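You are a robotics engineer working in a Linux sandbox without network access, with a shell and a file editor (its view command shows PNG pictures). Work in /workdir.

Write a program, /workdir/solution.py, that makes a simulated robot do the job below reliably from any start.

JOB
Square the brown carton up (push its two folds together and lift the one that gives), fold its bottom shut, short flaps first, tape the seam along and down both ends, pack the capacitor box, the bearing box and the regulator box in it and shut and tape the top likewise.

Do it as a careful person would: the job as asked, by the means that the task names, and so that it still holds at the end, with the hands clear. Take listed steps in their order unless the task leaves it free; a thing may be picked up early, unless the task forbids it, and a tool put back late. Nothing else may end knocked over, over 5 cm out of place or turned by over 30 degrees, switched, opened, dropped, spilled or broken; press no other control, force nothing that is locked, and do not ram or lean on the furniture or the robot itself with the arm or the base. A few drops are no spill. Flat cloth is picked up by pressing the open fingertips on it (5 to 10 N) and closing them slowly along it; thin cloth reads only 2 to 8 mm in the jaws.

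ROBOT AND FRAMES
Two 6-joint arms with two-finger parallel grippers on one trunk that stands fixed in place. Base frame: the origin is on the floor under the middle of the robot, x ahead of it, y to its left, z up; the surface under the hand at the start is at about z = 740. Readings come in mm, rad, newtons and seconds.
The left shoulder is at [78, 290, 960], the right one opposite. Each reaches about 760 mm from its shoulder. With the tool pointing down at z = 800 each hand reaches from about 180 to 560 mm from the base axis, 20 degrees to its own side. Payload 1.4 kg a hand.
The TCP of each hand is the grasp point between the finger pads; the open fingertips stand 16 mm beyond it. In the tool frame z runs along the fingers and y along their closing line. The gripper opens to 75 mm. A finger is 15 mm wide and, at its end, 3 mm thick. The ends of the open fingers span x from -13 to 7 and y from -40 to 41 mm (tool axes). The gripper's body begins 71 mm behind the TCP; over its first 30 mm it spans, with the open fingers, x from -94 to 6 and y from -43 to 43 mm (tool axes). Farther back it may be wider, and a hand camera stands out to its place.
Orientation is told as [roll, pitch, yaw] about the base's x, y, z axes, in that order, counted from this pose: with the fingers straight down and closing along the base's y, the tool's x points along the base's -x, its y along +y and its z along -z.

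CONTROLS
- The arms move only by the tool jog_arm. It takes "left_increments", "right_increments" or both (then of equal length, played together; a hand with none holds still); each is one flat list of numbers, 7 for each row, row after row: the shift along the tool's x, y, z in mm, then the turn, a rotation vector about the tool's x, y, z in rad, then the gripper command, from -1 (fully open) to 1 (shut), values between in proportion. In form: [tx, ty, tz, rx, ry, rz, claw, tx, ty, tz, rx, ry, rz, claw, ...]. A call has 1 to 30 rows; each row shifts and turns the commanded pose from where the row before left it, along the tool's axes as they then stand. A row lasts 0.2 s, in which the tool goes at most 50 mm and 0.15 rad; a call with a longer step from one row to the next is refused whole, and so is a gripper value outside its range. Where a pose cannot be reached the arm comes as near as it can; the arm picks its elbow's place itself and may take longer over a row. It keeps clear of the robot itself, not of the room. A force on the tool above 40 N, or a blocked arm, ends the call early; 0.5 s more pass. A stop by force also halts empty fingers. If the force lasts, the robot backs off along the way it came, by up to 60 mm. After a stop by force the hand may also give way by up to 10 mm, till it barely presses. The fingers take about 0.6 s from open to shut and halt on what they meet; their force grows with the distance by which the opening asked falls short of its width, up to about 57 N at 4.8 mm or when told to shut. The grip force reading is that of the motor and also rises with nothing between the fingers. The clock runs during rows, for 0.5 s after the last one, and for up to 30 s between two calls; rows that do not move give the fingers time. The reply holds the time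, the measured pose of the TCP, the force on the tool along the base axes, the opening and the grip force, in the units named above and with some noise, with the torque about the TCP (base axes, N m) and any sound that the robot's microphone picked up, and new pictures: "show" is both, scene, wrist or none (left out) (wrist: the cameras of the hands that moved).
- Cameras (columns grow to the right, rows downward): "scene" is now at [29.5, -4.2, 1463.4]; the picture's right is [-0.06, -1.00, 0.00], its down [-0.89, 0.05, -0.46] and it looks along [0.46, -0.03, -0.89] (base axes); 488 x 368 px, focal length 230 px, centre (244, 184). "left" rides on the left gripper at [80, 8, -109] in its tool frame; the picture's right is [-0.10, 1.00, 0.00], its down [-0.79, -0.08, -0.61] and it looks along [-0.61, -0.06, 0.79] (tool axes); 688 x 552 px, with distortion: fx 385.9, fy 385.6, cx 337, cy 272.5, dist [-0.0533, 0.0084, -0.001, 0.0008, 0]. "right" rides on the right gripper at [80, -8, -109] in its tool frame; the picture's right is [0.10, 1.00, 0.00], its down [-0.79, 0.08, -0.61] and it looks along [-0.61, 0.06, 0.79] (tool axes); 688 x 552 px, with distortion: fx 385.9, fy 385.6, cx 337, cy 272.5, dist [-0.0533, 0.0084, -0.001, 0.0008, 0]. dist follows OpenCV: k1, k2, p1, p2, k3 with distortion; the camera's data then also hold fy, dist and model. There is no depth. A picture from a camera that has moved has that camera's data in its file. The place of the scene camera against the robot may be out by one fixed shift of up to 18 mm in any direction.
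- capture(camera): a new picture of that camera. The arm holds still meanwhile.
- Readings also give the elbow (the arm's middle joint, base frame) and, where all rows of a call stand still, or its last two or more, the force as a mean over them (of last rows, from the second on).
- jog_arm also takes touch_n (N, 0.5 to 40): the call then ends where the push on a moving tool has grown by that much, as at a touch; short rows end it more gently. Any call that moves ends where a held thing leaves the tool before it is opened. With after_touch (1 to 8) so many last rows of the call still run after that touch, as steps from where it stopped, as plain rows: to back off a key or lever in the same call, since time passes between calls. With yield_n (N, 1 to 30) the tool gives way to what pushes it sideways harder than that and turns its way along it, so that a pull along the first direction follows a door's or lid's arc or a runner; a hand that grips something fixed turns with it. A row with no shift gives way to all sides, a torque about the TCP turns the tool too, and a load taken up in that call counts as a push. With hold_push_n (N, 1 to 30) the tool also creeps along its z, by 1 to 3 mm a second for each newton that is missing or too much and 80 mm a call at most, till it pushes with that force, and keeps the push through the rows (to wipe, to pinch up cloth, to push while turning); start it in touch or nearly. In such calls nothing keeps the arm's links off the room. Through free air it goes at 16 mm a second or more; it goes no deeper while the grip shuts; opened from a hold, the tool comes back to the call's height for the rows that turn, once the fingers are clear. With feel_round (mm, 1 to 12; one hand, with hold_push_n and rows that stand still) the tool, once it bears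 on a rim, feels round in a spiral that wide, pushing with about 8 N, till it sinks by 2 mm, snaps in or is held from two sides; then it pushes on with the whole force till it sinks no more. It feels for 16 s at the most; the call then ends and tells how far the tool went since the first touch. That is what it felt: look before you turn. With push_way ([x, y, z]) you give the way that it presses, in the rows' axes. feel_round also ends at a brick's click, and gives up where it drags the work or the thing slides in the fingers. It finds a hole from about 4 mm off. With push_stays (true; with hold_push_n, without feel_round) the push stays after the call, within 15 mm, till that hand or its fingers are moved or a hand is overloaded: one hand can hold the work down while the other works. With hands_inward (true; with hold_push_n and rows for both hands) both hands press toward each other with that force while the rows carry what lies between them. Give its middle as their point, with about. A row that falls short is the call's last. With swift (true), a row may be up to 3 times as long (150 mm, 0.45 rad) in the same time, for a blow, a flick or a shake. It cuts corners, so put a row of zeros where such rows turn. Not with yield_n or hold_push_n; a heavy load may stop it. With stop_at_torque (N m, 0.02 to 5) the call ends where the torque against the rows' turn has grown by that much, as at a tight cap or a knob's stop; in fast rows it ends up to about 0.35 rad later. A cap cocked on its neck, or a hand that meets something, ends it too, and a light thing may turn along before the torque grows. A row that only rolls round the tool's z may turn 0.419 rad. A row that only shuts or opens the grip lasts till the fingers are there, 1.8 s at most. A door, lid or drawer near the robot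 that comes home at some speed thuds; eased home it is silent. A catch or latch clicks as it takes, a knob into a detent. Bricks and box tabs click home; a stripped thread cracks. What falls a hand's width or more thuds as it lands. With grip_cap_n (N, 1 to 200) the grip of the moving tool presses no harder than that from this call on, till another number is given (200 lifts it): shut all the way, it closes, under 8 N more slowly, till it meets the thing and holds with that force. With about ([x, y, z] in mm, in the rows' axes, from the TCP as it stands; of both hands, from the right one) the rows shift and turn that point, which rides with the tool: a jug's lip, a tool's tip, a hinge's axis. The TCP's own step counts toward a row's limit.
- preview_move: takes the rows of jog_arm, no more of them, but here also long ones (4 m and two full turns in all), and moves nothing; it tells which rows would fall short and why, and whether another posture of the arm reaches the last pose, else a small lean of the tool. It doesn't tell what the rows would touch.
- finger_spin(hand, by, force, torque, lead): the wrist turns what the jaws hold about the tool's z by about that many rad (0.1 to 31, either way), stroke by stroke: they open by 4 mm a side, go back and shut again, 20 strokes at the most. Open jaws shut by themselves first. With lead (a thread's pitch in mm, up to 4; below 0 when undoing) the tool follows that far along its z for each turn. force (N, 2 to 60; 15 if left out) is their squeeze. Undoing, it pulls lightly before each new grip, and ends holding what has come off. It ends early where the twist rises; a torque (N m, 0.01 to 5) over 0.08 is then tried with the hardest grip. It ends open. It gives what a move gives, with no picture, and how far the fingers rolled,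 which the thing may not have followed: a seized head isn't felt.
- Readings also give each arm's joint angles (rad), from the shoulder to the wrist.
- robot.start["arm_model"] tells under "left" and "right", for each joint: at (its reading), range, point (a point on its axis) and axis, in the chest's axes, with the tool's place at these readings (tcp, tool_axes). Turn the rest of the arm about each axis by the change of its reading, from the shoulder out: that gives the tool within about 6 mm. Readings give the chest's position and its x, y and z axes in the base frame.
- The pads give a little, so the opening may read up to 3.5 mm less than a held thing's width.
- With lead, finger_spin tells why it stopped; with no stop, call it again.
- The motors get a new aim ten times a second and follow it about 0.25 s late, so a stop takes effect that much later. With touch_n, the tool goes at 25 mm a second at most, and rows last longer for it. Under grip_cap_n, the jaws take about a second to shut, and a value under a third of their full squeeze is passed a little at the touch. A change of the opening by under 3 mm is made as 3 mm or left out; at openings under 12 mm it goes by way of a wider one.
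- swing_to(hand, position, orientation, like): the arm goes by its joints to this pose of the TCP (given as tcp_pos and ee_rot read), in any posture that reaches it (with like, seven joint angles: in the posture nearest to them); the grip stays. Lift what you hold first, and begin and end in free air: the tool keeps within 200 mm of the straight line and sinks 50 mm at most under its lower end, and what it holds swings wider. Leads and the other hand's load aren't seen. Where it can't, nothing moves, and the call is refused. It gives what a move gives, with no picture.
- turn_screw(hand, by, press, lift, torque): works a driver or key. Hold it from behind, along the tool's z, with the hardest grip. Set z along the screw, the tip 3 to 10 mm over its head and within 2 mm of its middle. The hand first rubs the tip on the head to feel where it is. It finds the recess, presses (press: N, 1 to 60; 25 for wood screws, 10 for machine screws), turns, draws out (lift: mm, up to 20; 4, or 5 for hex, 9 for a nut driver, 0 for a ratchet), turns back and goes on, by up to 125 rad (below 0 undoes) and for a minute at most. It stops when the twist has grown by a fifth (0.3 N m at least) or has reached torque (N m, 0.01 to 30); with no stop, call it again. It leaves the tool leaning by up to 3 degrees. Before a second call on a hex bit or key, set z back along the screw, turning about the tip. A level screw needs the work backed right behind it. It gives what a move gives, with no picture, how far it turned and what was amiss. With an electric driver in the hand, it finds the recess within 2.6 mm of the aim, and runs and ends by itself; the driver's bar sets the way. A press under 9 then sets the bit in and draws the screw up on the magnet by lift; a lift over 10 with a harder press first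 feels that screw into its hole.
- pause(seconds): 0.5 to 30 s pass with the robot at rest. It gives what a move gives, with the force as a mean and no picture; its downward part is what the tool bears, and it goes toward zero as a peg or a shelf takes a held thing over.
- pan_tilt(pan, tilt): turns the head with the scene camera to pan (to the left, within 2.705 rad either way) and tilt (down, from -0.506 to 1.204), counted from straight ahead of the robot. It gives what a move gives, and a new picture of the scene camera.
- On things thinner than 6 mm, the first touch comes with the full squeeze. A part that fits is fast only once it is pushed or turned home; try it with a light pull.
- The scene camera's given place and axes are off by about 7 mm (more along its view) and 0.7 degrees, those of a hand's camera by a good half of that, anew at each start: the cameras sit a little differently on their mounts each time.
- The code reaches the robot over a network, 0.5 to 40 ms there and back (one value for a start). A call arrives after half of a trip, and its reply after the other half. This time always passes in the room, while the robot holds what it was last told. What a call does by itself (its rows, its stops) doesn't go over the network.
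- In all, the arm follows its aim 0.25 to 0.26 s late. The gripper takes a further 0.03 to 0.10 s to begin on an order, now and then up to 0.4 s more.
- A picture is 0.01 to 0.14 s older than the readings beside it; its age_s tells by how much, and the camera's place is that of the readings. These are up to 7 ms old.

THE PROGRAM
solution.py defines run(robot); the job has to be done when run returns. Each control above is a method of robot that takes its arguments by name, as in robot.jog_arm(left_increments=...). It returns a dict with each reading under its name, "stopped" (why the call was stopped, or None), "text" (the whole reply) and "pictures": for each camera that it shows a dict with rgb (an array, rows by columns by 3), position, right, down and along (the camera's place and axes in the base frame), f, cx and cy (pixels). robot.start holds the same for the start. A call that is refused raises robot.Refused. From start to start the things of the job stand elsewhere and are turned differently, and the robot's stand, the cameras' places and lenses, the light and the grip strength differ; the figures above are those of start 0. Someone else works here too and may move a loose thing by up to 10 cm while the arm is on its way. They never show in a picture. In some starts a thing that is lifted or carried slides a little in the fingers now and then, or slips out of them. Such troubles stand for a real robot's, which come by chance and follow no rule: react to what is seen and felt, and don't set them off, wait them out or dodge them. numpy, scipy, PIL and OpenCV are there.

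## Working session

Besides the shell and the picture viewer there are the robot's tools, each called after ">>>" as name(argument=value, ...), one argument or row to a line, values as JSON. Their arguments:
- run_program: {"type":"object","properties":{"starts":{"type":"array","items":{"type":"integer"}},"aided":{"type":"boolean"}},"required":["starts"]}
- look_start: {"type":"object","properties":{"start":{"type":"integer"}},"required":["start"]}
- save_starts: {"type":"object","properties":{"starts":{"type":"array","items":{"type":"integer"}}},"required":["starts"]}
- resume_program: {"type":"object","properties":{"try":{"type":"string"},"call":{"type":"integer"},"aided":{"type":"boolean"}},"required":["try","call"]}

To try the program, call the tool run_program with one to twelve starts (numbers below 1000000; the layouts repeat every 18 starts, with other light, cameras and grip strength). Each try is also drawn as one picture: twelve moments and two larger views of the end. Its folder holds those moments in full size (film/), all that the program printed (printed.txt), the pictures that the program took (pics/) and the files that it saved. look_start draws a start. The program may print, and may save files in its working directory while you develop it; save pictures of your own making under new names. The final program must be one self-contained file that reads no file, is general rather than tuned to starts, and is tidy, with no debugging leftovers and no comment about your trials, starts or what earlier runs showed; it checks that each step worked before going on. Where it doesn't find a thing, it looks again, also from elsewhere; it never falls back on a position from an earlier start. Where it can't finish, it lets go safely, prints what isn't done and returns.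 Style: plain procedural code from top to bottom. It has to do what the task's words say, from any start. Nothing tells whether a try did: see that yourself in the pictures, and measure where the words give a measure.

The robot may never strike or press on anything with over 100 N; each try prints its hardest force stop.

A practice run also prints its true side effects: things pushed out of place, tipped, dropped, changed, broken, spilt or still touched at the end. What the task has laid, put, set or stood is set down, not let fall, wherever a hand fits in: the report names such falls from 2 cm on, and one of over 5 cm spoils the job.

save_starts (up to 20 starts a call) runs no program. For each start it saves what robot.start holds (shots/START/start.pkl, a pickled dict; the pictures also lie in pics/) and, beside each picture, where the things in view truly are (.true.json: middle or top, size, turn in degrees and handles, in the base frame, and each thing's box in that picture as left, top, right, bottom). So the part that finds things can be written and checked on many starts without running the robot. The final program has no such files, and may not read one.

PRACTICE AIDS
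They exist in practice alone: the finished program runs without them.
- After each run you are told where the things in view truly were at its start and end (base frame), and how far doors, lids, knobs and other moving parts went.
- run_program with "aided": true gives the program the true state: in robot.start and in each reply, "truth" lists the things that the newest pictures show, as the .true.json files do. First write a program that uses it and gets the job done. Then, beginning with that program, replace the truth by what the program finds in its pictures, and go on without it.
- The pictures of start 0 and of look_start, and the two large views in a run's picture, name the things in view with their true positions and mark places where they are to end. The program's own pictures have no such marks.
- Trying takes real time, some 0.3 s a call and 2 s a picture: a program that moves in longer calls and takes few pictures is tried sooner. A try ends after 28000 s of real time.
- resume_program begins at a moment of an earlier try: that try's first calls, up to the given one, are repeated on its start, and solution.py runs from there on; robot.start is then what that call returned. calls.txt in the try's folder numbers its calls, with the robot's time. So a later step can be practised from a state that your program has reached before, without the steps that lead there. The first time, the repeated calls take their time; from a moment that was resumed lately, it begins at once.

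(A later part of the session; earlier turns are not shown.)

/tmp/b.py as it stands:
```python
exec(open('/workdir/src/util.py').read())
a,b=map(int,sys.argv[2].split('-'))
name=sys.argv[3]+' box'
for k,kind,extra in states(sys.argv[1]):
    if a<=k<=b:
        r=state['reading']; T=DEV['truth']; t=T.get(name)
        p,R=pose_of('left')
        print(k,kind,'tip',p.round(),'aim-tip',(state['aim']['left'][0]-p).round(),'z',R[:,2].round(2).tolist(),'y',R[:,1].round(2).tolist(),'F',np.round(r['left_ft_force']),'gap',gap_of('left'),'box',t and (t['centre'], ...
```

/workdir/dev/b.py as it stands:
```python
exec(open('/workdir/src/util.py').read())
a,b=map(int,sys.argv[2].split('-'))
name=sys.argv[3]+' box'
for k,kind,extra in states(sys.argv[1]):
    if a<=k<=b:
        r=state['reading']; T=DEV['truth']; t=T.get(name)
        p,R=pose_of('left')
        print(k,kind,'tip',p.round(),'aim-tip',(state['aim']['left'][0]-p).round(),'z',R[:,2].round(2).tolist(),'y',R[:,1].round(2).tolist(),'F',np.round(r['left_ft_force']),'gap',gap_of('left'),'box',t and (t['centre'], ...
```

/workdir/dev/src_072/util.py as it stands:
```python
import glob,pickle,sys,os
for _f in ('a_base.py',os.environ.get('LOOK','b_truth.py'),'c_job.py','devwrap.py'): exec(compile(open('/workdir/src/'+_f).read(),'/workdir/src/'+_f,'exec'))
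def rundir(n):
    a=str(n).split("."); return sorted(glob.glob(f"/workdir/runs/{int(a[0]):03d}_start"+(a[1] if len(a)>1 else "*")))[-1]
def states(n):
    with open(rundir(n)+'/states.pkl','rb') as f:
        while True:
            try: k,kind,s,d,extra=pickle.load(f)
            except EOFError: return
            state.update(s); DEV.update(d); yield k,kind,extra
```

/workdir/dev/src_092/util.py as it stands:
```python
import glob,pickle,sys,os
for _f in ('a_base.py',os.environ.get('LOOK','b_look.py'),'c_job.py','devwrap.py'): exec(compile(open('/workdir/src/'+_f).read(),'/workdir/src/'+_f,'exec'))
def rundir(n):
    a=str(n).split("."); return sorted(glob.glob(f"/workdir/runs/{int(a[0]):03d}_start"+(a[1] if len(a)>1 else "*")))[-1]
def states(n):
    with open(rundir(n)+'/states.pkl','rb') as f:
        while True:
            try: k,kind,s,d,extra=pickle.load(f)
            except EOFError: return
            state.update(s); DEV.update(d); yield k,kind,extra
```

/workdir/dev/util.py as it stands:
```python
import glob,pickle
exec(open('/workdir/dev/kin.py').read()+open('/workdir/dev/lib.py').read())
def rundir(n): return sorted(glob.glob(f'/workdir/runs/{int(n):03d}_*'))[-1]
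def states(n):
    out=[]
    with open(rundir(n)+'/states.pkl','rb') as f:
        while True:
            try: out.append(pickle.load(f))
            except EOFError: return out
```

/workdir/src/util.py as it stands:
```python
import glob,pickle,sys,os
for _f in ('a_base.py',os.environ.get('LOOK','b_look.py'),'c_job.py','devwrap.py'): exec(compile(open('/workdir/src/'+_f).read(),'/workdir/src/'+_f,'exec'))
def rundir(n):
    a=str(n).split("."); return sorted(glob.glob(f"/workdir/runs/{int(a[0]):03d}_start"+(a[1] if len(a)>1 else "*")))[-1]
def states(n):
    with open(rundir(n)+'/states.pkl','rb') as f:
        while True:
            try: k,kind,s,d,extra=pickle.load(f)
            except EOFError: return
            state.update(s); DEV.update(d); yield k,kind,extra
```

>>> run_program(
  starts=[4,65,67,68,69,70,71,72,73,74],
  aided=true,
)

```text
start 4: the program ran to its end; ended at 636 s after 440 calls; force stops 0; side effects: pk bearings is still touched; picture: runs/093_start4/film.png
truly, at the start (base frame, mm): brown carton middle [440.0, -175.0, 742.0], turned -90.0 degrees; capacitor box middle [302.0, -25.0, 758.0], turned -4.0 degrees; brown carton inside top [395.0, -175.0, 818.0], turned -90.0 degrees; bearing box middle [430.0, 42.0, 754.0], turned 141.0 degrees; regulator box middle [361.0, 126.0, 762.0], turned -96.0 degrees; brown carton front bottom flap middle [351.0, -175.0, 742.0], turned to 0.0 degrees (shut 90.0, open 0.0); brown carton left bottom flap middle [355.0, -140.0, 748.0], turned to 0.0 degrees (shut 90.0, open 0.0); brown carton left wall middle [440.0, -140.0, 748.0], turned to 2.0 degrees (shut 90.0, open 0.0); brown carton back bottom flap middle [351.0, -325.0, 751.0], turned to 0.0 degrees (shut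 90.0, open 0.0); brown carton back wall middle [440.0, -325.0, 751.0], turned to 178.0 degrees (shut 90.0, open 0.0); brown carton left top flap middle [525.0, -140.0, 748.0], turned to 0.0 degrees (shut 90.0, open 0.0); brown carton front top flap middle [529.0, -175.0, 742.0], turned to 0.0 degrees (shut 90.0, open 0.0); brown carton back top flap middle [529.0, -325.0, 751.0], turned to 0.0 degrees (shut 90.0, open 0.0)
truly, at the end (base frame, mm): brown carton middle [446.0, 2.0, 792.0], turned -79.0 degrees; capacitor box middle [361.0, -15.0, 763.0], turned -76.0 degrees; brown carton inside top [371.0, -13.0, 748.0], turned -79.0 degrees; bearing box middle [354.0, -18.0, 795.0], turned 106.0 degrees; brown carton back wall middle [297.0, -34.0, 792.0], turned to 92.6 degrees (shut 90.0, open 0.0); brown carton back bottom flap middle [334.0, -27.0, 742.0], turned to 90.2 degrees (shut 90.0, open 0.0); brown carton front bottom flap middle [409.0, -5.0, 742.0], turned to 90.2 degrees (shut 90.0, open 0.0); brown carton right bottom flap middle [384.0, -89.0, 748.0], turned to 93.8 degrees (shut 90.0, open 0.0); brown carton back top flap middle [297.0, -34.0, 881.0], turned to 0.7 degrees (shut 90.0, open 0.0); brown carton left bottom flap middle [359.0, 57.0, 746.0], turned to 89.9 degrees (shut 90.0, open 0.0); brown carton right wall middle [393.0, -126.0, 792.0], turned to 87.4 degrees (shut 90.0, open 0.0); brown carton left wall middle [350.0, 94.0, 792.0], turned to 87.4 degrees (shut 90.0, open 0.0); brown carton front top flap middle [445.0, 2.0, 881.0], turned to 1.2 degrees (shut 90.0, open 0.0); brown carton right top flap middle [393.0, -126.0, 877.0], turned to -0.2 degrees (shut 90.0, open 0.0); brown carton left top flap middle [350.0, 94.0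, 877.0], turned to 0.1 degrees (shut 90.0, open 0.0); red tape gun middle [386.0, -534.0, 769.0], turned 32.0 degrees
truly, parts that move: brown carton front bottom flap turns from 90 (shut) to 0 (open) degrees: 0 at the start, -6 to 90.5 on the way, 90.2 at the end; brown carton left bottom flap turns from 90 (shut) to 0 (open) degrees: 0 at the start, 0 to 172 on the way, 89.9 at the end; brown carton left wall turns from 90 (shut) to 0 (open) degrees: 2 at the start, 2 to 135 on the way, 87.4 at the end; brown carton back bottom flap turns from 90 (shut) to 0 (open) degrees: 0 at the start, -5 to 90.5 on the way, 90.2 at the end; brown carton back wall turns from 90 (shut) to 0 (open) degrees: 178 at the start, 45 to 178 on the way, 92.6 at the end; brown carton left top flap turns from 90 (shut) to 0 (open) degrees: 0 at the start, 0 to 0.1 on the way, 0.1 at the end; brown carton front top flap turns from 90 (shut) to 0 (open) degrees: 0 at the start, -5 to 5.5 on the way, 1.2 at the end; brown carton back top flap turns from 90 (shut) to 0 (open) degrees: 0 at the start, 0 to 8.9 on the way, 0.7 at the end

start 65: the program ran to its end; ended at 68 s after 59 calls; force stops 0; side effects: none; picture: runs/093_start65/film.png
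truly, at the start (base frame, mm): brown carton middle [340.0, -143.0, 742.0], turned -88.0 degrees; capacitor box middle [232.0, 101.0, 758.0], turned -39.0 degrees; brown carton inside top [296.0, -145.0, 818.0], turned -88.0 degrees; bearing box middle [504.0, 117.0, 754.0], turned 130.0 degrees; regulator box middle [437.0, 233.0, 762.0], turned -48.0 degrees; brown carton left wall middle [339.0, -108.0, 748.0], turned to 2.0 degrees (shut 90.0, open 0.0); brown carton left bottom flap middle [254.0, -112.0, 748.0], turned to 0.0 degrees (shut 90.0, open 0.0); brown carton front bottom flap middle [251.0, -147.0, 742.0], turned to 0.0 degrees (shut 90.0, open 0.0); brown carton left top flap middle [423.0, -105.0, 748.0], turned to 0.0 degrees (shut 90.0, open 0.0); brown carton front top flap middle [429.0, -140.0, 742.0], turned to 0.0 degrees (shut 90.0, open 0.0); brown carton back wall middle [346.0, -293.0, 751.0], turned to 178.0 degrees (shut 90.0, open 0.0); brown carton back bottom flap middle [258.0, -297.0, 751.0], turned to 0.0 degrees (shut 90.0, open 0.0); brown carton back top flap middle [435.0, -289.0, 751.0], turned to 0.0 degrees (shut 90.0, open 0.0); carton leaflet middle [710.0, -177.0, 873.0], turned -77.0 degrees
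truly, at the end (base frame, mm): brown carton middle [340.0, -143.0, 742.0], turned -88.0 degrees; capacitor box middle [232.0, 101.0, 758.0], turned -39.0 degrees; brown carton inside top [296.0, -145.0, 818.0], turned -88.0 degrees; regulator box middle [274.0, 282.0, 762.0], turned -3.0 degrees; brown carton left bottom flap middle [254.0, -112.0, 748.0], turned to 0.0 degrees (shut 90.0, open 0.0); brown carton left wall middle [339.0, -108.0, 748.0], turned to 2.0 degrees (shut 90.0, open 0.0); brown carton front bottom flap middle [251.0, -147.0, 742.0], turned to 0.0 degrees (shut 90.0, open 0.0); brown carton left top flap middle [423.0, -105.0, 748.0], turned to 0.0 degrees (shut 90.0, open 0.0); red tape gun middle [367.0, -548.0, 769.0], turned 3.0 degrees; brown carton back bottom flap middle [258.0, -297.0, 751.0], turned to 0.0 degrees (shut 90.0, open 0.0); brown carton back wall middle [346.0, -293.0, 751.0], turned to 178.0 degrees (shut 90.0, open 0.0); brown carton right top flap middle [433.0, -325.0, 744.0], turned to -0.0 degrees (shut 90.0, open 0.0); brown carton back top flap middle [435.0, -289.0, 751.0], turned to 0.0 degrees (shut 90.0, open 0.0)
truly, parts that move: brown carton left wall turns from 90 (shut) to 0 (open) degrees: 2 at the start, 2 to 2 on the way, 2 at the end; brown carton left bottom flap turns from 90 (shut) to 0 (open) degrees: 0 at the start, 0 to 0 on the way, 0 at the end; brown carton front bottom flap turns from 90 (shut) to 0 (open) degrees: 0 at the start, 0 to 0 on the way, 0 at the end; brown carton left top flap turns from 90 (shut) to 0 (open) degrees: 0 at the start, 0 to 0 on the way, 0 at the end; brown carton front top flap turns from 90 (shut) to 0 (open) degrees: 0 at the start, 0 to 0 on the way, 0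 at the end; brown carton back wall turns from 90 (shut) to 0 (open) degrees: 178 at the start, 178 to 178 on the way, 178 at the end; brown carton back bottom flap turns from 90 (shut) to 0 (open) degrees: 0 at the start, 0 to 0 on the way, 0 at the end; brown carton back top flap turns from 90 (shut) to 0 (open) degrees: 0 at the start, 0 to 0 on the way, 0 at the end

start 67: the program ran to its end; ended at 828 s after 552 calls; force stops 0; side effects: none; picture: runs/093_start67/film.png
truly, at the start (base frame, mm): brown carton middle [468.0, -87.0, 742.0], turned -102.0 degrees; capacitor box middle [257.0, 167.0, 758.0], turned -68.0 degrees; brown carton inside top [425.0, -78.0, 818.0], turned -102.0 degrees; bearing box middle [605.0, 115.0, 754.0], turned -73.0 degrees; regulator box middle [409.0, 190.0, 762.0], turned 120.0 degrees; brown carton back bottom flap middle [350.0, -215.0, 751.0], turned to 0.0 degrees (shut 90.0, open 0.0); brown carton back wall middle [437.0, -234.0, 751.0], turned to 178.0 degrees (shut 90.0, open 0.0); brown carton front bottom flap middle [381.0, -69.0, 742.0], turned to 0.0 degrees (shut 90.0, open 0.0); brown carton left bottom flap middle [392.0, -35.0, 748.0], turned to 0.0 degrees (shut 90.0, open 0.0); brown carton left wall middle [475.0, -53.0, 748.0], turned to 2.0 degrees (shut 90.0, open 0.0); brown carton back top flap middle [524.0, -252.0, 751.0], turned to 0.0 degrees (shut 90.0, open 0.0); brown carton front top flap middle [555.0, -106.0, 742.0], turned to 0.0 degrees (shut 90.0, open 0.0); brown carton left top flap middle [559.0, -70.0, 748.0], turned to 0.0 degrees (shut 90.0, open 0.0); carton leaflet middle [769.0, -200.0, 873.0], turned -90.0 degrees; red tape gun middle [404.0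, -566.0, 769.0], turned 10.0 degrees
truly, at the end (base frame, mm): regulator box middle [437.0, -65.0, 768.0], turned 95.0 degrees; red tape gun middle [418.0, -579.0, 769.0], turned 10.0 degrees; brown carton left top flap middle [428.0, 4.0, 836.0], turned to 94.8 degrees (shut 90.0, open 0.0)
truly, parts that move: brown carton back bottom flap turns from 90 (shut) to 0 (open) degrees: 0 at the start, -6.1 to 90.5 on the way, 90.2 at the end; brown carton back wall turns from 90 (shut) to 0 (open) degrees: 178 at the start, 45 to 178 on the way, 92.6 at the end; brown carton front bottom flap turns from 90 (shut) to 0 (open) degrees: 0 at the start, -5.7 to 90.5 on the way, 90.1 at the end; brown carton left bottom flap turns from 90 (shut) to 0 (open) degrees: 0 at the start, 0 to 172 on the way, 89.8 at the end; brown carton left wall turns from 90 (shut) to 0 (open) degrees: 2 at the start, 2 to 135 on the way, 87.4 at the end; brown carton back top flap turns from 90 (shut) to 0 (open) degrees: 0 at the start, -5.2 to 90.5 on the way, 90.4 at the end; brown carton front top flap turns from 90 (shut) to 0 (open) degrees: 0 at the start, -4.8 to 90.4 on the way, 90.4 at the end; brown carton left top flap turns from 90 (shut) to 0 (open) degrees: 0 at the start, 0 to 172 on the way, 94.8 at the end

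start 68: the program ran to its end; ended at 846 s after 548 calls; force stops 0; side effects: none; picture: runs/093_start68/film.png
truly, at the start (base frame, mm): brown carton middle [417.0, -188.0, 742.0], turned -61.0 degrees; capacitor box middle [414.0, 105.0, 758.0], turned -90.0 degrees; brown carton inside top [378.0, -210.0, 818.0], turned -61.0 degrees; bearing box middle [513.0, 166.0, 754.0], turned 126.0 degrees; regulator box middle [618.0, -21.0, 762.0], turned -139.0 degrees; brown carton left bottom flap middle [325.0, -199.0, 748.0], turned to 0.0 degrees (shut 90.0, open 0.0); brown carton front bottom flap middle [339.0, -231.0, 742.0], turned to 0.0 degrees (shut 90.0, open 0.0); brown carton left wall middle [400.0, -158.0, 748.0], turned to 2.0 degrees (shut 90.0, open 0.0); brown carton back bottom flap middle [412.0, -362.0, 751.0], turned to 0.0 degrees (shut 90.0, open 0.0); brown carton back wall middle [489.0, -319.0, 751.0], turned to 178.0 degrees (shut 90.0, open 0.0); brown carton left top flap middle [474.0, -116.0, 748.0], turned to 0.0 degrees (shut 90.0, open 0.0); brown carton front top flap middle [495.0, -145.0, 742.0], turned to 0.0 degrees (shut 90.0, open 0.0); brown carton back top flap middle [567.0, -276.0, 751.0], turned to 0.0 degrees (shut 90.0, open 0.0); red tape gun middle [466.0, -621.0, 769.0], turned 2.0 degrees
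truly, at the end (base frame, mm): regulator box middle [435.0, -65.0, 768.0], turned -92.0 degrees; red tape gun middle [471.0, -621.0, 769.0], turned 4.0 degrees; brown carton left wall middle [424.0, 43.0, 792.0], turned to 87.6 degrees (shut 90.0, open 0.0); brown carton left top flap middle [427.0, 5.0, 836.0], turned to 95.0 degrees (shut 90.0, open 0.0)
truly, parts that move: brown carton left bottom flap turns from 90 (shut) to 0 (open) degrees: 0 at the start, 0 to 172 on the way, 89.7 at the end; brown carton front bottom flap turns from 90 (shut) to 0 (open) degrees: 0 at the start, -7 to 90.5 on the way, 90.2 at the end; brown carton left wall turns from 90 (shut) to 0 (open) degrees: 2 at the start, 2 to 135 on the way, 87.6 at the end; brown carton back bottom flap turns from 90 (shut) to 0 (open) degrees: 0 at the start, -5.7 to 90.4 on the way, 90.1 at the end; brown carton back wall turns from 90 (shut) to 0 (open) degrees: 178 at the start, 45 to 178 on the way, 92.4 at the end; brown carton left top flap turns from 90 (shut) to 0 (open) degrees: 0 at the start, 0 to 172 on the way, 95 at the end; brown carton front top flap turns from 90 (shut) to 0 (open) degrees: 0 at the start, -5.2 to 90.5 on the way, 90.4 at the end; brown carton back top flap turns from 90 (shut) to 0 (open) degrees: 0 at the start, -7.5 to 90.5 on the way, 90.4 at the end

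start 69: the program ran to its end; ended at 804 s after 543 calls; force stops 0; side effects: none; picture: runs/093_start69/film.png
truly, at the start (base frame, mm): brown carton middle [350.0, 5.0, 742.0], turned -85.0 degrees; capacitor box middle [532.0, 264.0, 758.0], turned 0.0 degrees; brown carton inside top [306.0, 2.0, 818.0], turned -85.0 degrees; bearing box middle [614.0, 100.0, 754.0], turned 90.0 degrees; regulator box middle [438.0, 223.0, 762.0], turned 109.0 degrees; brown carton front bottom flap middle [262.0, -2.0, 742.0], turned to 0.0 degrees (shut 90.0, open 0.0); brown carton left bottom flap middle [263.0, 33.0, 748.0], turned to 0.0 degrees (shut 90.0, open 0.0); brown carton back bottom flap middle [274.0, -151.0, 751.0], turned to 0.0 degrees (shut 90.0, open 0.0); brown carton left wall middle [348.0, 40.0, 748.0], turned to 2.0 degrees (shut 90.0, open 0.0); brown carton back wall middle [362.0, -144.0, 751.0], turned to 178.0 degrees (shut 90.0, open 0.0); brown carton front top flap middle [439.0, 12.0, 742.0], turned to 0.0 degrees (shut 90.0, open 0.0); brown carton left top flap middle [432.0, 47.0, 748.0], turned to 0.0 degrees (shut 90.0, open 0.0); brown carton back top flap middle [451.0, -137.0, 751.0], turned to 0.0 degrees (shut 90.0, open 0.0)
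truly, at the end (base frame, mm): regulator box middle [439.0, -68.0, 768.0], turned 91.0 degrees; red tape gun middle [531.0, -498.0, 769.0], turned 26.0 degrees; brown carton left wall middle [432.0, 40.0, 792.0], turned to 87.4 degrees (shut 90.0, open 0.0); brown carton left top flap middle [436.0, 2.0, 836.0], turned to 94.7 degrees (shut 90.0, open 0.0)
truly, parts that move: brown carton front bottom flap turns from 90 (shut) to 0 (open) degrees: 0 at the start, -7.9 to 90.4 on the way, 90 at the end; brown carton left bottom flap turns from 90 (shut) to 0 (open) degrees: 0 at the start, 0 to 172 on the way, 89.7 at the end; brown carton back bottom flap turns from 90 (shut) to 0 (open) degrees: 0 at the start, -5.2 to 90.3 on the way, 90.1 at the end; brown carton left wall turns from 90 (shut) to 0 (open) degrees: 2 at the start, 2 to 135 on the way, 87.4 at the end; brown carton back wall turns from 90 (shut) to 0 (open) degrees: 178 at the start, 45 to 178 on the way, 92.6 at the end; brown carton front top flap turns from 90 (shut) to 0 (open) degrees: 0 at the start, -5.2 to 90.4 on the way, 90.4 at the end; brown carton left top flap turns from 90 (shut) to 0 (open) degrees: 0 at the start, 0 to 172 on the way, 94.7 at the end; brown carton back top flap turns from 90 (shut) to 0 (open) degrees: 0 at the start, -5.2 to 90.4 on the way, 90.4 at the end

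start 70: the program ran to its end; ended at 758 s after 515 calls; force stops 0; side effects: none; picture: runs/093_start70/film.png
truly, at the start (base frame, mm): brown carton middle [375.0, -67.0, 742.0], turned -87.0 degrees; capacitor box middle [365.0, 196.0, 758.0], turned -130.0 degrees; brown carton inside top [330.0, -69.0, 818.0], turned -87.0 degrees; bearing box middle [471.0, 190.0, 754.0], turned 100.0 degrees; regulator box middle [423.0, 92.0, 762.0], turned 172.0 degrees; brown carton front bottom flap middle [286.0, -72.0, 742.0], turned to 0.0 degrees (shut 90.0, open 0.0); brown carton left bottom flap middle [288.0, -36.0, 748.0], turned to 0.0 degrees (shut 90.0, open 0.0); brown carton back bottom flap middle [293.0, -221.0, 751.0], turned to 0.0 degrees (shut 90.0, open 0.0); brown carton left wall middle [373.0, -32.0, 748.0], turned to 2.0 degrees (shut 90.0, open 0.0); brown carton back wall middle [382.0, -217.0, 751.0], turned to 178.0 degrees (shut 90.0, open 0.0); brown carton front top flap middle [463.0, -63.0, 742.0], turned to 0.0 degrees (shut 90.0, open 0.0); brown carton left top flap middle [458.0, -28.0, 748.0], turned to 0.0 degrees (shut 90.0, open 0.0); brown carton back top flap middle [471.0, -213.0, 751.0], turned to 0.0 degrees (shut 90.0, open 0.0); red tape gun middle [374.0, -470.0, 769.0], turned 10.0 degrees
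truly, at the end (base frame, mm): regulator box middle [440.0, -86.0, 768.0], turned 92.0 degrees; red tape gun middle [375.0, -469.0, 769.0], turned 10.0 degrees
truly, parts that move: brown carton front bottom flap turns from 90 (shut) to 0 (open) degrees: 0 at the start, -11 to 90.3 on the way, 90.1 at the end; brown carton left bottom flap turns from 90 (shut) to 0 (open) degrees: 0 at the start, 0 to 168.2 on the way, 89.7 at the end; brown carton back bottom flap turns from 90 (shut) to 0 (open) degrees: 0 at the start, -4.9 to 90.3 on the way, 90 at the end; brown carton left wall turns from 90 (shut) to 0 (open) degrees: 2 at the start, 2 to 135 on the way, 87.6 at the end; brown carton back wall turns from 90 (shut) to 0 (open) degrees: 178 at the start, 45 to 178 on the way, 92.4 at the end; brown carton front top flap turns from 90 (shut) to 0 (open) degrees: 0 at the start, -4.5 to 90.4 on the way, 90.3 at the end; brown carton left top flap turns from 90 (shut) to 0 (open) degrees: 0 at the start, -2 to 165.7 on the way, 90 at the end; brown carton back top flap turns from 90 (shut) to 0 (open) degrees: 0 at the start, -7.4 to 90.4 on the way, 90.3 at the end

start 71: the program ran to its end; ended at 1082 s after 756 calls; force stops 0; side effects: none; picture: runs/093_start71/film.png
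truly, at the start (base frame, mm): brown carton middle [290.0, -25.0, 742.0], turned -90.0 degrees; capacitor box middle [392.0, 158.0, 758.0], turned -68.0 degrees; brown carton inside top [245.0, -25.0, 818.0], turned -90.0 degrees; bearing box middle [414.0, 297.0, 754.0], turned 44.0 degrees; regulator box middle [501.0, 176.0, 762.0], turned 169.0 degrees; brown carton left wall middle [290.0, 10.0, 748.0], turned to 2.0 degrees (shut 90.0, open 0.0); brown carton left bottom flap middle [205.0, 10.0, 748.0], turned to 0.0 degrees (shut 90.0, open 0.0); brown carton front bottom flap middle [201.0, -25.0, 742.0], turned to 0.0 degrees (shut 90.0, open 0.0); brown carton back wall middle [290.0, -175.0, 751.0], turned to 178.0 degrees (shut 90.0, open 0.0); brown carton left top flap middle [375.0, 10.0, 748.0], turned to 0.0 degrees (shut 90.0, open 0.0); brown carton front top flap middle [379.0, -25.0, 742.0], turned to 0.0 degrees (shut 90.0, open 0.0); brown carton back bottom flap middle [201.0, -175.0, 751.0], turned to 0.0 degrees (shut 90.0, open 0.0); brown carton back top flap middle [379.0, -175.0, 751.0], turned to 0.0 degrees (shut 90.0, open 0.0); carton leaflet middle [669.0, -100.0, 873.0], turned -90.0 degrees
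truly, at the end (base frame, mm): regulator box middle [439.0, -66.0, 782.0], turned 95.0 degrees; red tape gun middle [301.0, -467.0, 769.0], turned 7.0 degrees; brown carton left wall middle [426.0, 41.0, 792.0], turned to 87.4 degrees (shut 90.0, open 0.0); brown carton left top flap middle [429.0, 3.0, 836.0], turned to 95.3 degrees (shut 90.0, open 0.0)
truly, parts that move: brown carton left wall turns from 90 (shut) to 0 (open) degrees: 2 at the start, 2 to 134.9 on the way, 87.4 at the end; brown carton left bottom flap turns from 90 (shut) to 0 (open) degrees: 0 at the start, 0 to 172 on the way, 89.7 at the end; brown carton front bottom flap turns from 90 (shut) to 0 (open) degrees: 0 at the start, -4.4 to 90.3 on the way, 90.1 at the end; brown carton back wall turns from 90 (shut) to 0 (open) degrees: 178 at the start, 45.1 to 178 on the way, 92.6 at the end; brown carton left top flap turns from 90 (shut) to 0 (open) degrees: 0 at the start, 0 to 172 on the way, 95.3 at the end; brown carton front top flap turns from 90 (shut) to 0 (open) degrees: 0 at the start, -6.3 to 90.5 on the way, 90.4 at the end; brown carton back bottom flap turns from 90 (shut) to 0 (open) degrees: 0 at the start, -6.4 to 90.3 on the way, 89.8 at the end; brown carton back top flap turns from 90 (shut) to 0 (open) degrees: 0 at the start, -10.1 to 90.2 on the way, 90.1 at the end

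start 72: the program ran to its end; ended at 820 s after 539 calls; force stops 0; side effects: none; picture: runs/093_start72/film.png
truly, at the start (base frame, mm): brown carton middle [332.0, -89.0, 742.0], turned -85.0 degrees; capacitor box middle [369.0, 84.0, 758.0], turned -72.0 degrees; brown carton inside top [288.0, -93.0, 818.0], turned -85.0 degrees; bearing box middle [536.0, 183.0, 754.0], turned 44.0 degrees; regulator box middle [416.0, 187.0, 762.0], turned 102.0 degrees; brown carton left wall middle [329.0, -54.0, 748.0], turned to 2.0 degrees (shut 90.0, open 0.0); brown carton left bottom flap middle [245.0, -62.0, 748.0], turned to 0.0 degrees (shut 90.0, open 0.0); brown carton front bottom flap middle [244.0, -97.0, 742.0], turned to 0.0 degrees (shut 90.0, open 0.0); brown carton left top flap middle [414.0, -46.0, 748.0], turned to 0.0 degrees (shut 90.0, open 0.0); brown carton front top flap middle [421.0, -81.0, 742.0], turned to 0.0 degrees (shut 90.0, open 0.0); brown carton back wall middle [346.0, -238.0, 751.0], turned to 178.0 degrees (shut 90.0, open 0.0); brown carton back bottom flap middle [257.0, -246.0, 751.0], turned to 0.0 degrees (shut 90.0, open 0.0); brown carton back top flap middle [434.0, -230.0, 751.0], turned to 0.0 degrees (shut 90.0, open 0.0); red tape gun middle [426.0, -434.0, 769.0], turned 14.0 degrees; carton leaflet middle [723.0, -225.0, 873.0], turned -96.0 degrees
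truly, at the end (base frame, mm): brown carton middle [504.0, -65.0, 792.0], turned -89.0 degrees; red tape gun middle [434.0, -435.0, 769.0], turned 10.0 degrees; brown carton left top flap middle [428.0, 4.0, 839.0], turned to 90.8 degrees (shut 90.0, open 0.0)
truly, parts that move: brown carton left wall turns from 90 (shut) to 0 (open) degrees: 2 at the start, 2 to 135 on the way, 87.4 at the end; brown carton left bottom flap turns from 90 (shut) to 0 (open) degrees: 0 at the start, 0 to 172 on the way, 89.7 at the end; brown carton front bottom flap turns from 90 (shut) to 0 (open) degrees: 0 at the start, -5.3 to 90.1 on the way, 90 at the end; brown carton left top flap turns from 90 (shut) to 0 (open) degrees: 0 at the start, 0 to 172 on the way, 90.8 at the end; brown carton front top flap turns from 90 (shut) to 0 (open) degrees: 0 at the start, -6 to 90.4 on the way, 90.3 at the end; brown carton back wall turns from 90 (shut) to 0 (open) degrees: 178 at the start, 45 to 178 on the way, 92.6 at the end; brown carton back bottom flap turns from 90 (shut) to 0 (open) degrees: 0 at the start, -6 to 90.3 on the way, 90 at the end; brown carton back top flap turns from 90 (shut) to 0 (open) degrees: 0 at the start, -5.7 to 90.4 on the way, 90.3 at the end

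start 73: the program ran to its end; ended at 870 s after 585 calls; force stops 0; side effects: none; picture: runs/093_start73/film.png
truly, at the start (base frame, mm): brown carton middle [445.0, -152.0, 742.0], turned -88.0 degrees; capacitor box middle [353.0, 257.0, 758.0], turned 151.0 degrees; brown carton inside top [401.0, -153.0, 818.0], turned -88.0 degrees; bearing box middle [486.0, 185.0, 754.0], turned -122.0 degrees; regulator box middle [378.0, 42.0, 762.0], turned 155.0 degrees; brown carton left bottom flap middle [359.0, -119.0, 748.0], turned to 0.0 degrees (shut 90.0, open 0.0); brown carton front bottom flap middle [356.0, -155.0, 742.0], turned to 0.0 degrees (shut 90.0, open 0.0); brown carton left wall middle [444.0, -116.0, 748.0], turned to 2.0 degrees (shut 90.0, open 0.0); brown carton back bottom flap middle [361.0, -304.0, 751.0], turned to 0.0 degrees (shut 90.0, open 0.0); brown carton back wall middle [450.0, -301.0, 751.0], turned to 178.0 degrees (shut 90.0, open 0.0); brown carton left top flap middle [529.0, -114.0, 748.0], turned to 0.0 degrees (shut 90.0, open 0.0); brown carton front top flap middle [534.0, -149.0, 742.0], turned to 0.0 degrees (shut 90.0, open 0.0); brown carton back top flap middle [539.0, -298.0, 751.0], turned to 0.0 degrees (shut 90.0, open 0.0)
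truly, at the end (base frame, mm): brown carton middle [516.0, -75.0, 792.0], turned -90.0 degrees; capacitor box middle [494.0, -83.0, 763.0], turned 88.0 degrees; regulator box middle [443.0, -82.0, 768.0], turned 92.0 degrees; red tape gun middle [474.0, -525.0, 769.0], turned 10.0 degrees; brown carton right wall middle [438.0, -190.0, 792.0], turned to 87.4 degrees (shut 90.0, open 0.0)
truly, parts that move: brown carton left bottom flap turns from 90 (shut) to 0 (open) degrees: 0 at the start, 0 to 167.4 on the way, 89.7 at the end; brown carton front bottom flap turns from 90 (shut) to 0 (open) degrees: 0 at the start, -10 to 90.4 on the way, 90.1 at the end; brown carton left wall turns from 90 (shut) to 0 (open) degrees: 2 at the start, 2 to 135 on the way, 87.4 at the end; brown carton back bottom flap turns from 90 (shut) to 0 (open) degrees: 0 at the start, -6.2 to 90.4 on the way, 90.2 at the end; brown carton back wall turns from 90 (shut) to 0 (open) degrees: 178 at the start, 45 to 178 on the way, 92.6 at the end; brown carton left top flap turns from 90 (shut) to 0 (open) degrees: 0 at the start, 0 to 172 on the way, 91.5 at the end; brown carton front top flap turns from 90 (shut) to 0 (open) degrees: 0 at the start, -6.3 to 90.4 on the way, 90.3 at the end; brown carton back top flap turns from 90 (shut) to 0 (open) degrees: 0 at the start, -7 to 90.5 on the way, 90.4 at the end

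start 74: the program ran to its end; ended at 775 s after 517 calls; force stops 0; side effects: none; picture: runs/093_start74/film.png
truly, at the start (base frame, mm): brown carton middle [472.0, -201.0, 742.0], turned -88.0 degrees; capacitor box middle [511.0, -22.0, 758.0], turned 82.0 degrees; brown carton inside top [428.0, -202.0, 818.0], turned -88.0 degrees; bearing box middle [266.0, 55.0, 754.0], turned 83.0 degrees; regulator box middle [365.0, -45.0, 762.0], turned -175.0 degrees; brown carton front bottom flap middle [384.0, -203.0, 742.0], turned to 0.0 degrees (shut 90.0, open 0.0); brown carton back bottom flap middle [388.0, -353.0, 751.0], turned to 0.0 degrees (shut 90.0, open 0.0); brown carton left bottom flap middle [386.0, -168.0, 748.0], turned to 0.0 degrees (shut 90.0, open 0.0); brown carton back wall middle [476.0, -351.0, 751.0], turned to 178.0 degrees (shut 90.0, open 0.0); brown carton left wall middle [471.0, -166.0, 748.0], turned to 2.0 degrees (shut 90.0, open 0.0); brown carton front top flap middle [561.0, -198.0, 742.0], turned to 0.0 degrees (shut 90.0, open 0.0); brown carton back top flap middle [565.0, -348.0, 751.0], turned to 0.0 degrees (shut 90.0, open 0.0); brown carton left top flap middle [556.0, -163.0, 748.0], turned to 0.0 degrees (shut 90.0, open 0.0); red tape gun middle [414.0, -621.0, 769.0], turned 24.0 degrees; carton leaflet middle [745.0, -143.0, 873.0], turned -100.0 degrees
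truly, at the end (base frame, mm): brown carton middle [510.0, -78.0, 792.0], turned -91.0 degrees; regulator box middle [438.0, -84.0, 768.0], turned 87.0 degrees; red tape gun middle [409.0, -615.0, 769.0], turned 29.0 degrees
truly, parts that move: brown carton front bottom flap turns from 90 (shut) to 0 (open) degrees: 0 at the start, -8.4 to 90.3 on the way, 90 at the end; brown carton back bottom flap turns from 90 (shut) to 0 (open) degrees: 0 at the start, -5 to 90.2 on the way, 90 at the end; brown carton left bottom flap turns from 90 (shut) to 0 (open) degrees: 0 at the start, 0 to 172 on the way, 89.7 at the end; brown carton back wall turns from 90 (shut) to 0 (open) degrees: 178 at the start, 45 to 178 on the way, 92.6 at the end; brown carton left wall turns from 90 (shut) to 0 (open) degrees: 2 at the start, 2 to 135 on the way, 87.4 at the end; brown carton front top flap turns from 90 (shut) to 0 (open) degrees: 0 at the start, -5.1 to 90.4 on the way, 90.4 at the end; brown carton back top flap turns from 90 (shut) to 0 (open) degrees: 0 at the start, -9.8 to 90.3 on the way, 90.3 at the end; brown carton left top flap turns from 90 (shut) to 0 (open) degrees: 0 at the start, 0 to 172 on the way, 92.8 at the end
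```

```bash
cd /workdir; ./s 093 | grep -v "snap, rip'\]" | cut -c1-190
```

```text
#### 093_start4
 22 !! what was held slipped out of the fingers | w=2 [440 -250 746] yaw -90
 v regulator box 34 f429 [-1 -7 1] (70, 45, 50)
 283 tape [30 31 31 31 31 31 31 31 30 30 36 29 21] [404 -247]
 305 tape [1 -1 -0 -2 -0 -0 -0 -1 -1 0 -1 8 0] [447 -77]
 323 !! the capacitor box was missed | w=87 bl=95 br=95 [366 -15 792] yaw -80
 379 !! the bearing box finds no room in the carton | w=87 br=94 [371 -16 792] yaw -79 cap [-3 -29 10] 4/90 bea [-3 3 18] 6/3
 409 !! the bearing box finds no room in the carton | w=87 br=94 [371 -16 792] yaw -79 cap [-3 -29 10] 4/90 bea [-0 3 17] 4/3
 440 !! the bearing box finds no room in the carton | w=87 br=94 [371 -16 792] yaw -79 cap [-3 -29 10] 3/90 bea [-1 3 18] 5/3
require:319 < pack_box:1495 < attempt:1567 RuntimeError('the bearing box finds no room in the carton')
 440 failed | w=87 br=94 [371 -16 792] yaw -79 cap [-3 -29 10] 3/90 bea [-1 3 18] 5/3
#### 093_start65
 v bearing box 25 f386 [12 -20 2] (50, 40, 28)
 v capacitor box 35 unseen
 35 !! the capacitor box was moved | w=2 [343 -218 746] yaw -88
 v capacitor box 47 unseen
 47 !! the capacitor box was moved | w=2 [343 -218 746] yaw -88
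 v capacitor box 59 unseen
 59 !! the capacitor box was moved | w=2 [343 -218 746] yaw -88
require:319 < take_box:746 < clear_work_place:800 < attempt:1567 RuntimeError('the capacitor box was moved')
 59 failed | w=2 [343 -218 746] yaw -88
#### 093_start67
 265 tape [32 32 31 33 32 32 32 31 31 32 39 35 29] [436 -254]
 287 tape [1 -2 -1 -3 -3 -3 -1 -3 -3 1 3 -3 -8] [446 -70]
 ## 342 ['the left forearm leant on something, up to 5 N']
 528 tape [33 30 30 30 30 30 30 31 30 30 30 26 24] [421 -260]
 542 == put the tape gun back t=814 real=881 | w=87 tl=95 [433 -70 793] yaw -85
 552 == end t=828 real=890 | w=87 tl=95 [433 -70 792] yaw -85
#### 093_start68
 260 tape [32 32 33 33 33 31 34 33 31 32 33 34 29] [412 -258]
 282 tape [2 -0 -2 -4 -5 -1 -1 1 -2 0 -3 -3 4] [445 -68]
 ## 310 ['the left forearm leant on something, up to 4 N']
 ## 342 ['the left forearm leant on something, up to 8 N']
 ## 343 ['the left forearm leant on something, up to 5 N']
 524 tape [32 30 31 30 29 33 31 34 34 28 28 25 23] [424 -256]
 538 == put the tape gun back t=831 real=882 | w=88 tl=95 [428 -69 792] yaw -88
 548 == end t=846 real=892 | w=88 tl=95 [428 -69 792] yaw -88
#### 093_start69
 v bearing box 34 f386 [14 -9 5] (50, 40, 28)
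 257 tape [33 32 33 32 34 34 33 34 32 33 39 32 26] [423 -259]
 279 tape [-1 -1 -2 -1 -1 -1 -0 -2 -2 -0 2 -2 -2] [454 -69]
 519 tape [33 32 31 31 32 31 33 33 33 32 33 22 22] [421 -265]
 533 == put the tape gun back t=789 real=851 | w=87 tl=95 [438 -72 792] yaw -87
 543 == end t=804 real=861 | w=87 tl=95 [438 -72 792] yaw -87
#### 093_start70
 234 tape [32 31 32 31 32 32 32 30 32 31 54 31 26] [398 -269]
 256 tape [2 -2 -2 -3 1 -2 -1 -0 -1 0 13 3 -3] [450 -82]
 ## 483 ['heard: snap, rip, snap, rip, snap']
 491 tape [32 31 29 30 31 32 31 30 30 30 32 23 23] [407 -265]
 505 == put the tape gun back t=744 real=815
 515 == end t=758 real=825
#### 093_start71
 223 tape [31 31 31 31 32 32 32 32 31 31 41 33 25] [419 -261]
 245 tape [2 -0 -2 -1 -0 -0 -1 1 -1 -0 1 1 -13] [442 -70]
 248 !! the carton was moved | w=87 bb=90 bf=90 bl=96 br=90 [442 -70 818] yaw -86
 350 !! the regulator box finds no room in the carton | w=87 [371 -14 792] yaw -83 cap [-4 -29 -57] 0/3 reg [-9 3 1] 1/3 bea [-10 -34 31] -89/0
 599 !! a short flap does not stay folded | w=87 tl=64 [360 -14 793] yaw -91 cap [-6 -29 -58] 0/3 reg [-4 -9 -11] 2/31
 732 tape [31 30 30 30 30 30 31 31 31 30 30 25 22] [417 -263]
 746 == put the tape gun back t=1066 real=1146 | w=87 tl=95 [431 -71 792] yaw -88
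 756 == end t=1082 real=1156 | w=87 tl=95 [431 -71 792] yaw -88
#### 093_start72
 234 tape [32 31 32 31 32 34 33 33 32 30 46 30 26] [407 -260]
 256 tape [-0 -1 -1 -1 -0 0 0 -1 -2 -0 20 -1 -0] [432 -76]
 277 !! what was held slipped out of the fingers | w=87 [351 -10 792] yaw -86
 515 tape [31 31 31 31 30 30 31 32 31 29 30 27 24] [417 -255]
 529 == put the tape gun back t=805 real=868 | w=87 tl=91 [427 -69 792] yaw -89
 539 == end t=820 real=878 | w=87 tl=91 [427 -69 792] yaw -89
#### 093_start73
 288 tape [31 32 32 32 32 32 32 31 30 29 40 25 24] [422 -270]
 310 tape [1 -1 -1 -2 -1 -1 -0 -1 -1 -0 8 2 6] [455 -79]
 313 !! the carton was moved | w=87 bb=90 bf=90 bl=91 br=96 [455 -79 818] yaw -85
 561 tape [31 30 30 30 30 30 30 30 30 29 29 18 17] [420 -263]
 575 == put the tape gun back t=857 real=892 | w=87 [439 -78 792] yaw -91
 585 == end t=870 real=901 | w=87 [439 -78 792] yaw -91
#### 093_start74
 231 tape [30 31 31 31 31 30 30 29 29 27 45 31 17] [406 -261]
 253 tape [1 -1 -2 -3 -1 -1 1 -2 -1 -0 -2 8 -6] [443 -75]
 493 tape [31 29 29 29 29 29 28 29 29 29 27 19 16] [419 -264]
 507 == put the tape gun back t=761 real=834
 517 == end t=775 real=843
```

```bash
cd /workdir/src; python3 /tmp/b.py 93.65 33-35 capacitor | cut -c1-260; ../l 093.4 | sed -n '/== pack the cap/,/^ 379/p' | cut -c1-170; python3 /tmp/b.py 93.4 318-358 capacitor | grep jog | sed 's/ est .*//; s/jog_arm //; s/ y \[[^]]*\]//' | cut -c1-200; ../l 093.71 | sed -n '/== pack the cap/,/== fold/p' | cut -c1-170
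```

```text
33 jog_arm tip [279. 387. 826.] aim-tip [  5.   1. -78.] z [0.14, -0.09, -0.99] y [0.5, 0.87, -0.01] F [ 2. -1. -1.] gap 62.4 box ([232.0, 101.0, 758.0], -39.0, 0) est [229.2 104.9 740. ] [-0.34, 0.02, 0.0, 2.36, 0.65, 1.44, -0.85]
34 jog_arm tip [229. 103. 816.] aim-tip [ 55. 285.  12.] z [-0.26, 0.2, -0.94] y [0.64, 0.77, -0.01] F [ 1. -1.  1.] gap 75.0 box ([232.0, 101.0, 758.0], -39.0, 0) est [229.2 104.9 740. ] [0.81, 0.61, 0.0, 1.76, 1.11, 1.52, 0.11]
35 capture tip [229. 103. 816.] aim-tip [ 1.  1. -3.] z [-0.26, 0.2, -0.94] y [0.64, 0.77, -0.01] F [ 1. -1.  1.] gap 75.0 box ([232.0, 101.0, 758.0], -39.0, 0) est [229.2 104.9 740. ] [0.81, 0.61, 0.0, 1.76, 1.11, 1.52, 0.11]
 316 == pack the capacitor box t=486 real=497 | w=87 bl=95 [366 -14 792] yaw -80
 323 !! the capacitor box was missed | w=87 bl=95 br=95 [366 -15 792] yaw -80
 339 held capacitor box [0 -1 0]
 344 offset carton left [4 0 3] [0 -2 -4] 0.71 [366 -15]
 348 down [3.5 -4.3 3.5] | w=87 bl=95 br=95 [366 -15 792] yaw -80 cap [-4 -20 -19] 4/17
 355 spread | w=87 br=94 [371 -16 792] yaw -79 cap [-3 -26 15] 1/82
 359 == pack the bearing box t=539 real=530 | w=87 [371 -16 792] yaw -79 cap [-3 -28 9] 4/90
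 366 held bearing box [0 2 0]
 371 offset carton left [4 -0 3] [0 -2 -5] 0.67 [371 -16]
 375 down [0.3 -1.4 34.1] | w=87 br=94 [371 -16 792] yaw -79 cap [-3 -28 9] 4/90 bea [-3 3 12] 5/3
 379 down [0.4 -2.2 33.7] | w=87 br=94 [371 -16 792] yaw -79 cap [-3 -29 10] 4/90 bea [-3 3 18] 6/3
319 tip [494. 281. 819.] aim-tip [-176.  113.  181.] z [0.01, 0.0, -1.0] F [0. 1. 1.] gap 74.9 box ([497.0, 286.0, 758.0], 4.0, 0)
321 tip [502. 285. 763.] aim-tip [-7. -5. 50.] z [0.01, 0.0, -1.0] F [2. 0. 1.] gap 60.8 box ([575.0, 295.0, 758.0], 2.0, 0)
322 tip [501. 286. 758.] aim-tip [0. 1. 0.] z [0.01, 0.0, -1.0] F [0. 1. 1.] gap 60.8 box ([575.0, 295.0, 758.0], 2.0, 0)
323 tip [498. 286. 753.] aim-tip [2. 2. 0.] z [-0.0, 0.0, -1.0] F [1. 0. 1.] gap 0.0 box ([575.0, 295.0, 758.0], 2.0, 0)
324 tip [494. 286. 748.] aim-tip [6. 2. 4.] z [-0.01, 0.0, -1.0] F [ 2.  0. -0.] gap 0.0 box ([575.0, 295.0, 758.0], 2.0, 0)
325 tip [494. 286. 748.] aim-tip [4. 1. 4.] z [-0.01, 0.0, -1.0] F [ 2. -1. -0.] gap 0.0 box ([575.0, 295.0, 758.0], 2.0, 0)
326 tip [494. 286. 748.] aim-tip [4. 1. 4.] z [-0.01, 0.0, -1.0] F [ 3. -0. -0.] gap 0.0 box ([575.0, 295.0, 758.0], 2.0, 0)
327 tip [494. 286. 748.] aim-tip [4. 1. 4.] z [-0.01, 0.0, -1.0] F [ 1.  0. -0.] gap 0.0 box ([575.0, 295.0, 758.0], 2.0, 0)
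328 tip [494. 286. 748.] aim-tip [4. 1. 4.] z [-0.01, 0.0, -1.0] F [ 2.  0. -1.] gap 0.0 box ([575.0, 295.0, 758.0], 2.0, 0)
329 tip [494. 286. 748.] aim-tip [4. 1. 4.] z [-0.01, 0.0, -1.0] F [2. 0. 0.] gap 12.1 box ([575.0, 295.0, 758.0], 2.0, 0)
330 tip [493. 285. 825.] aim-tip [  6.   1. -72.] z [-0.02, 0.0, -1.0] F [-5. -1. -1.] gap 12.1 box ([575.0, 295.0, 758.0], 2.0, 0)
331 tip [494. 285. 828.] aim-tip [4. 1. 4.] z [-0.01, 0.0, -1.0] F [-2. -1. -1.] gap 74.9 box ([575.0, 295.0, 758.0], 2.0, 0)
332 tip [318. 392. 999.] aim-tip [ 181. -106. -167.] z [0.26, 0.1, -0.96] F [3. 0. 2.] gap 74.9 box ([575.0, 295.0, 758.0], 2.0, 0)
335 tip [584. 290. 820.] aim-tip [-266.  104.  180.] z [0.35, 0.02, -0.94] F [-0.  0.  2.] gap 74.9 box ([575.0, 295.0, 758.0], 2.0, 0)
337 tip [587. 293. 763.] aim-tip [-2. -4. 50.] z [0.35, 0.01, -0.94] F [-3.  0.  1.] gap 60.8 box ([575.0, 295.0, 758.0], 2.0, 0)
338 tip [587. 293. 759.] aim-tip [ 0.  1. -1.] z [0.35, 0.01, -0.94] F [-2.  0.  1.] gap 60.8 box ([575.0, 295.0, 758.0], 2.0, 0)
339 tip [587. 292. 758.] aim-tip [-0.  3. -5.] z [0.35, 0.0, -0.94] F [ 1. -0.  1.] gap 36.3 box ([575.0, 294.0, 758.0], 2.0, 0)
340 tip [581. 291. 825.] aim-tip [  6.   4. -72.] z [0.33, -0.0, -0.95] F [ 2. -0. -2.] gap 36.3 box ([568.0, 294.0, 825.0], 2.0, 2)
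341 tip [362. -28. 964.] aim-tip [ 226.  320. -126.] z [0.13, -0.16, -0.98] F [-4.  5. -3.] gap 36.3 box ([358.0, -6.0, 964.0], -75.0, 10)
343 tip [360. -27. 929.] aim-tip [ 4.  0. 36.] z [0.06, -0.08, -0.99] F [-3.  4. -3.] gap 36.3 box ([357.0, -6.0, 930.0], -76.0, 14)
345 tip [373. -26. 857.] aim-tip [-8. -1. 73.] z [-0.0, -0.01, -1.0] F [-1.  1. -0.] gap 36.3 box ([370.0, -7.0, 861.0], -77.0, 18)
346 tip [380. -27. 814.] aim-tip [-4.  2. 41.] z [0.0, -0.01, -1.0] F [-1. -0. -0.] gap 36.3 box ([377.0, -8.0, 818.0], -77.0, 18)
347 tip [383. -24. 810.] aim-tip [-0.  0. -0.] z [0.0, -0.01, -1.0] F [-0.  2. -0.] gap 36.3 box ([381.0, -5.0, 814.0], -77.0, 18)
348 tip [387. -28. 769.] aim-tip [-0.  7. 38.] z [0.01, -0.02, -1.0] F [1. 0. 3.] gap 36.3 box ([384.0, -8.0, 772.0], -76.0, 17)
349 tip [386. -28. 769.] aim-tip [  1.   7. -10.] z [0.01, -0.02, -1.0] F [-2.  3.  2.] gap 44.9 box ([384.0, -8.0, 766.0], -76.0, 7)
350 tip [351. -29. 801.] aim-tip [ 35.   8. -42.] z [-0.01, 0.01, -1.0] F [ 2. -1. -0.] gap 45.2 box ([368.0, -12.0, 772.0], -75.0, 37)
351 tip [351. -30. 801.] aim-tip [ 2. -0.  6.] z [-0.01, 0.01, -1.0] F [ 2. -2. -0.] gap 0.0 box ([345.0, -18.0, 765.0], -75.0, 90)
352 tip [353. -32. 783.] aim-tip [-0.  2. 24.] z [0.01, -0.01, -1.0] F [ 2. -2.  8.] gap 0.0 box ([345.0, -17.0, 764.0], -75.0, 90)
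353 tip [352. -31. 784.] aim-tip [  1.   1. -25.] z [-0.0, -0.01, -1.0] F [-4.  3.  9.] gap 19.9 box ([348.0, -17.0, 765.0], -74.0, 86)
354 tip [363. -29. 780.] aim-tip [ -3.   0. -21.] z [0.0, 0.0, -1.0] F [-3.  2.  7.] gap 38.2 box ([357.0, -15.0, 769.0], -74.0, 64)
355 tip [366. -30. 768.] aim-tip [ 2.  3. -9.] z [-0.0, -0.0, -1.0] F [-1.  1.  2.] gap 52.3 box ([356.0, -16.0, 766.0], -78.0, 82)
356 tip [367. -32. 767.] aim-tip [ 4.  6. -8.] z [0.0, -0.01, -1.0] F [-1. -0.  1.] gap 40.2 box ([364.0, -16.0, 764.0], -77.0, 90)
357 tip [363. -28. 960.] aim-tip [   9.    1. -201.] z [0.12, -0.14, -0.98] F [-0.  2. -1.] gap 40.2 box ([362.0, -15.0, 764.0], -75.0, 90)
 268 == pack the capacitor box t=432 real=465 | w=87 bl=95 [358 -13 792] yaw -86
 275 held capacitor box [0 0 0]
 280 offset carton left [-1 -2 4] [-1 0 -1] 0.73 [358 -13]
 285 down [5.2 -5.9 8.4] | w=87 [358 -13 792] yaw -86 cap [-4 -24 -22] 2/2
 292 spread | w=87 [362 -14 792] yaw -85 cap [-4 -28 -49] 0/3
 296 == pack the bearing box t=466 real=492 | w=87 [362 -13 792] yaw -85 cap [-4 -28 -50] 0/3
 302 held bearing box [1 1 0]
 307 offset carton left [0 -2 6] [-1 1 -1] 0.68 [362 -14]
 311 down [4.2 -9 6.3] | w=87 tr=-2 [360 -15 792] yaw -84 cap [-3 -28 -50] -0/3 bea [-5 -30 3] 90/1
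 318 spread | w=87 [370 -14 792] yaw -84 cap [-4 -29 -57] 1/3 bea [-9 -34 31] -89/0
 322 == pack the regulator box t=499 real=516 | w=87 [371 -14 792] yaw -83 cap [-5 -29 -57] 0/3 bea [-9 -34 31] -90/0
 328 held regulator box [0 0 1]
 333 offset carton left [1 -2 6] [-1 -0 -1] 0.47 [371 -14]
 337 down [1.4 -1.3 24.2] | w=87 [371 -14 792] yaw -83 cap [-4 -29 -57] 0/3 reg [-12 1 -7] 1/4 bea [-10 -34 31] -89/0
 339 down [-0.5 -2.7 23.5] | w=87 [371 -14 792] yaw -83 cap [-4 -29 -57] 0/3 reg [-11 -0 -12] 1/5 bea [-10 -34 31] -89/0
 343 down [2.2 -5.4 24.7] | w=87 [371 -14 792] yaw -83 cap [-4 -29 -57] 0/3 reg [-10 1 -2] 1/5 bea [-10 -34 31] -89/0
 346 down [0.4 -3.4 31.1] | w=87 [371 -14 792] yaw -83 cap [-4 -29 -57] 0/3 reg [-11 11 -19] 1/3 bea [-10 -34 31] -89/0
 350 down [4.3 -6.5 23.6] | w=87 [371 -14 792] yaw -83 cap [-4 -29 -57] 0/3 reg [-9 3 1] 1/3 bea [-10 -34 31] -89/0
 350 !! the regulator box finds no room in the carton | w=87 [371 -14 792] yaw -83 cap [-4 -29 -57] 0/3 reg [-9 3 1] 1/3 bea [-10 -34 31] -89/0
 367 held regulator box [0 1 1]
 372 offset carton left [1 -2 6] [-1 0 -1] 0.45 [371 -14]
 376 down [2 -2.4 21.9] | w=87 [371 -14 792] yaw -83 cap [-4 -29 -57] 0/3 reg [-9 1 -8] 0/4 bea [-10 -34 31] -89/0
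 379 down [0.2 -1.1 19.6] | w=87 [371 -14 792] yaw -83 cap [-4 -29 -57] 0/3 reg [-11 -0 -13] 0/6 bea [-10 -34 31] -89/0
 383 down [2.7 -5 21.2] | w=87 [371 -14 792] yaw -83 cap [-4 -29 -57] 0/3 reg [-9 1 -3] 0/5 bea [-10 -34 31] -89/0
 386 down [0.3 -3.1 27 ] | w=87 [371 -14 792] yaw -83 cap [-5 -29 -57] -1/3 reg [-9 11 -19] 0/3 bea [-10 -34 31] -89/0
 389 down [3.3 -3.8 18.8] | w=87 [371 -14 792] yaw -83 cap [-5 -29 -57] 0/3 reg [-9 2 2] 1/2 bea [-10 -34 31] -89/0
 394 == fold the short flaps of the top t=587 real=587 | w=87 [371 -14 792] yaw -83 cap [-5 -29 -57] 0/3 reg [-10 -5 -11] 1/38 bea [-10 -35 31] -89/0
```

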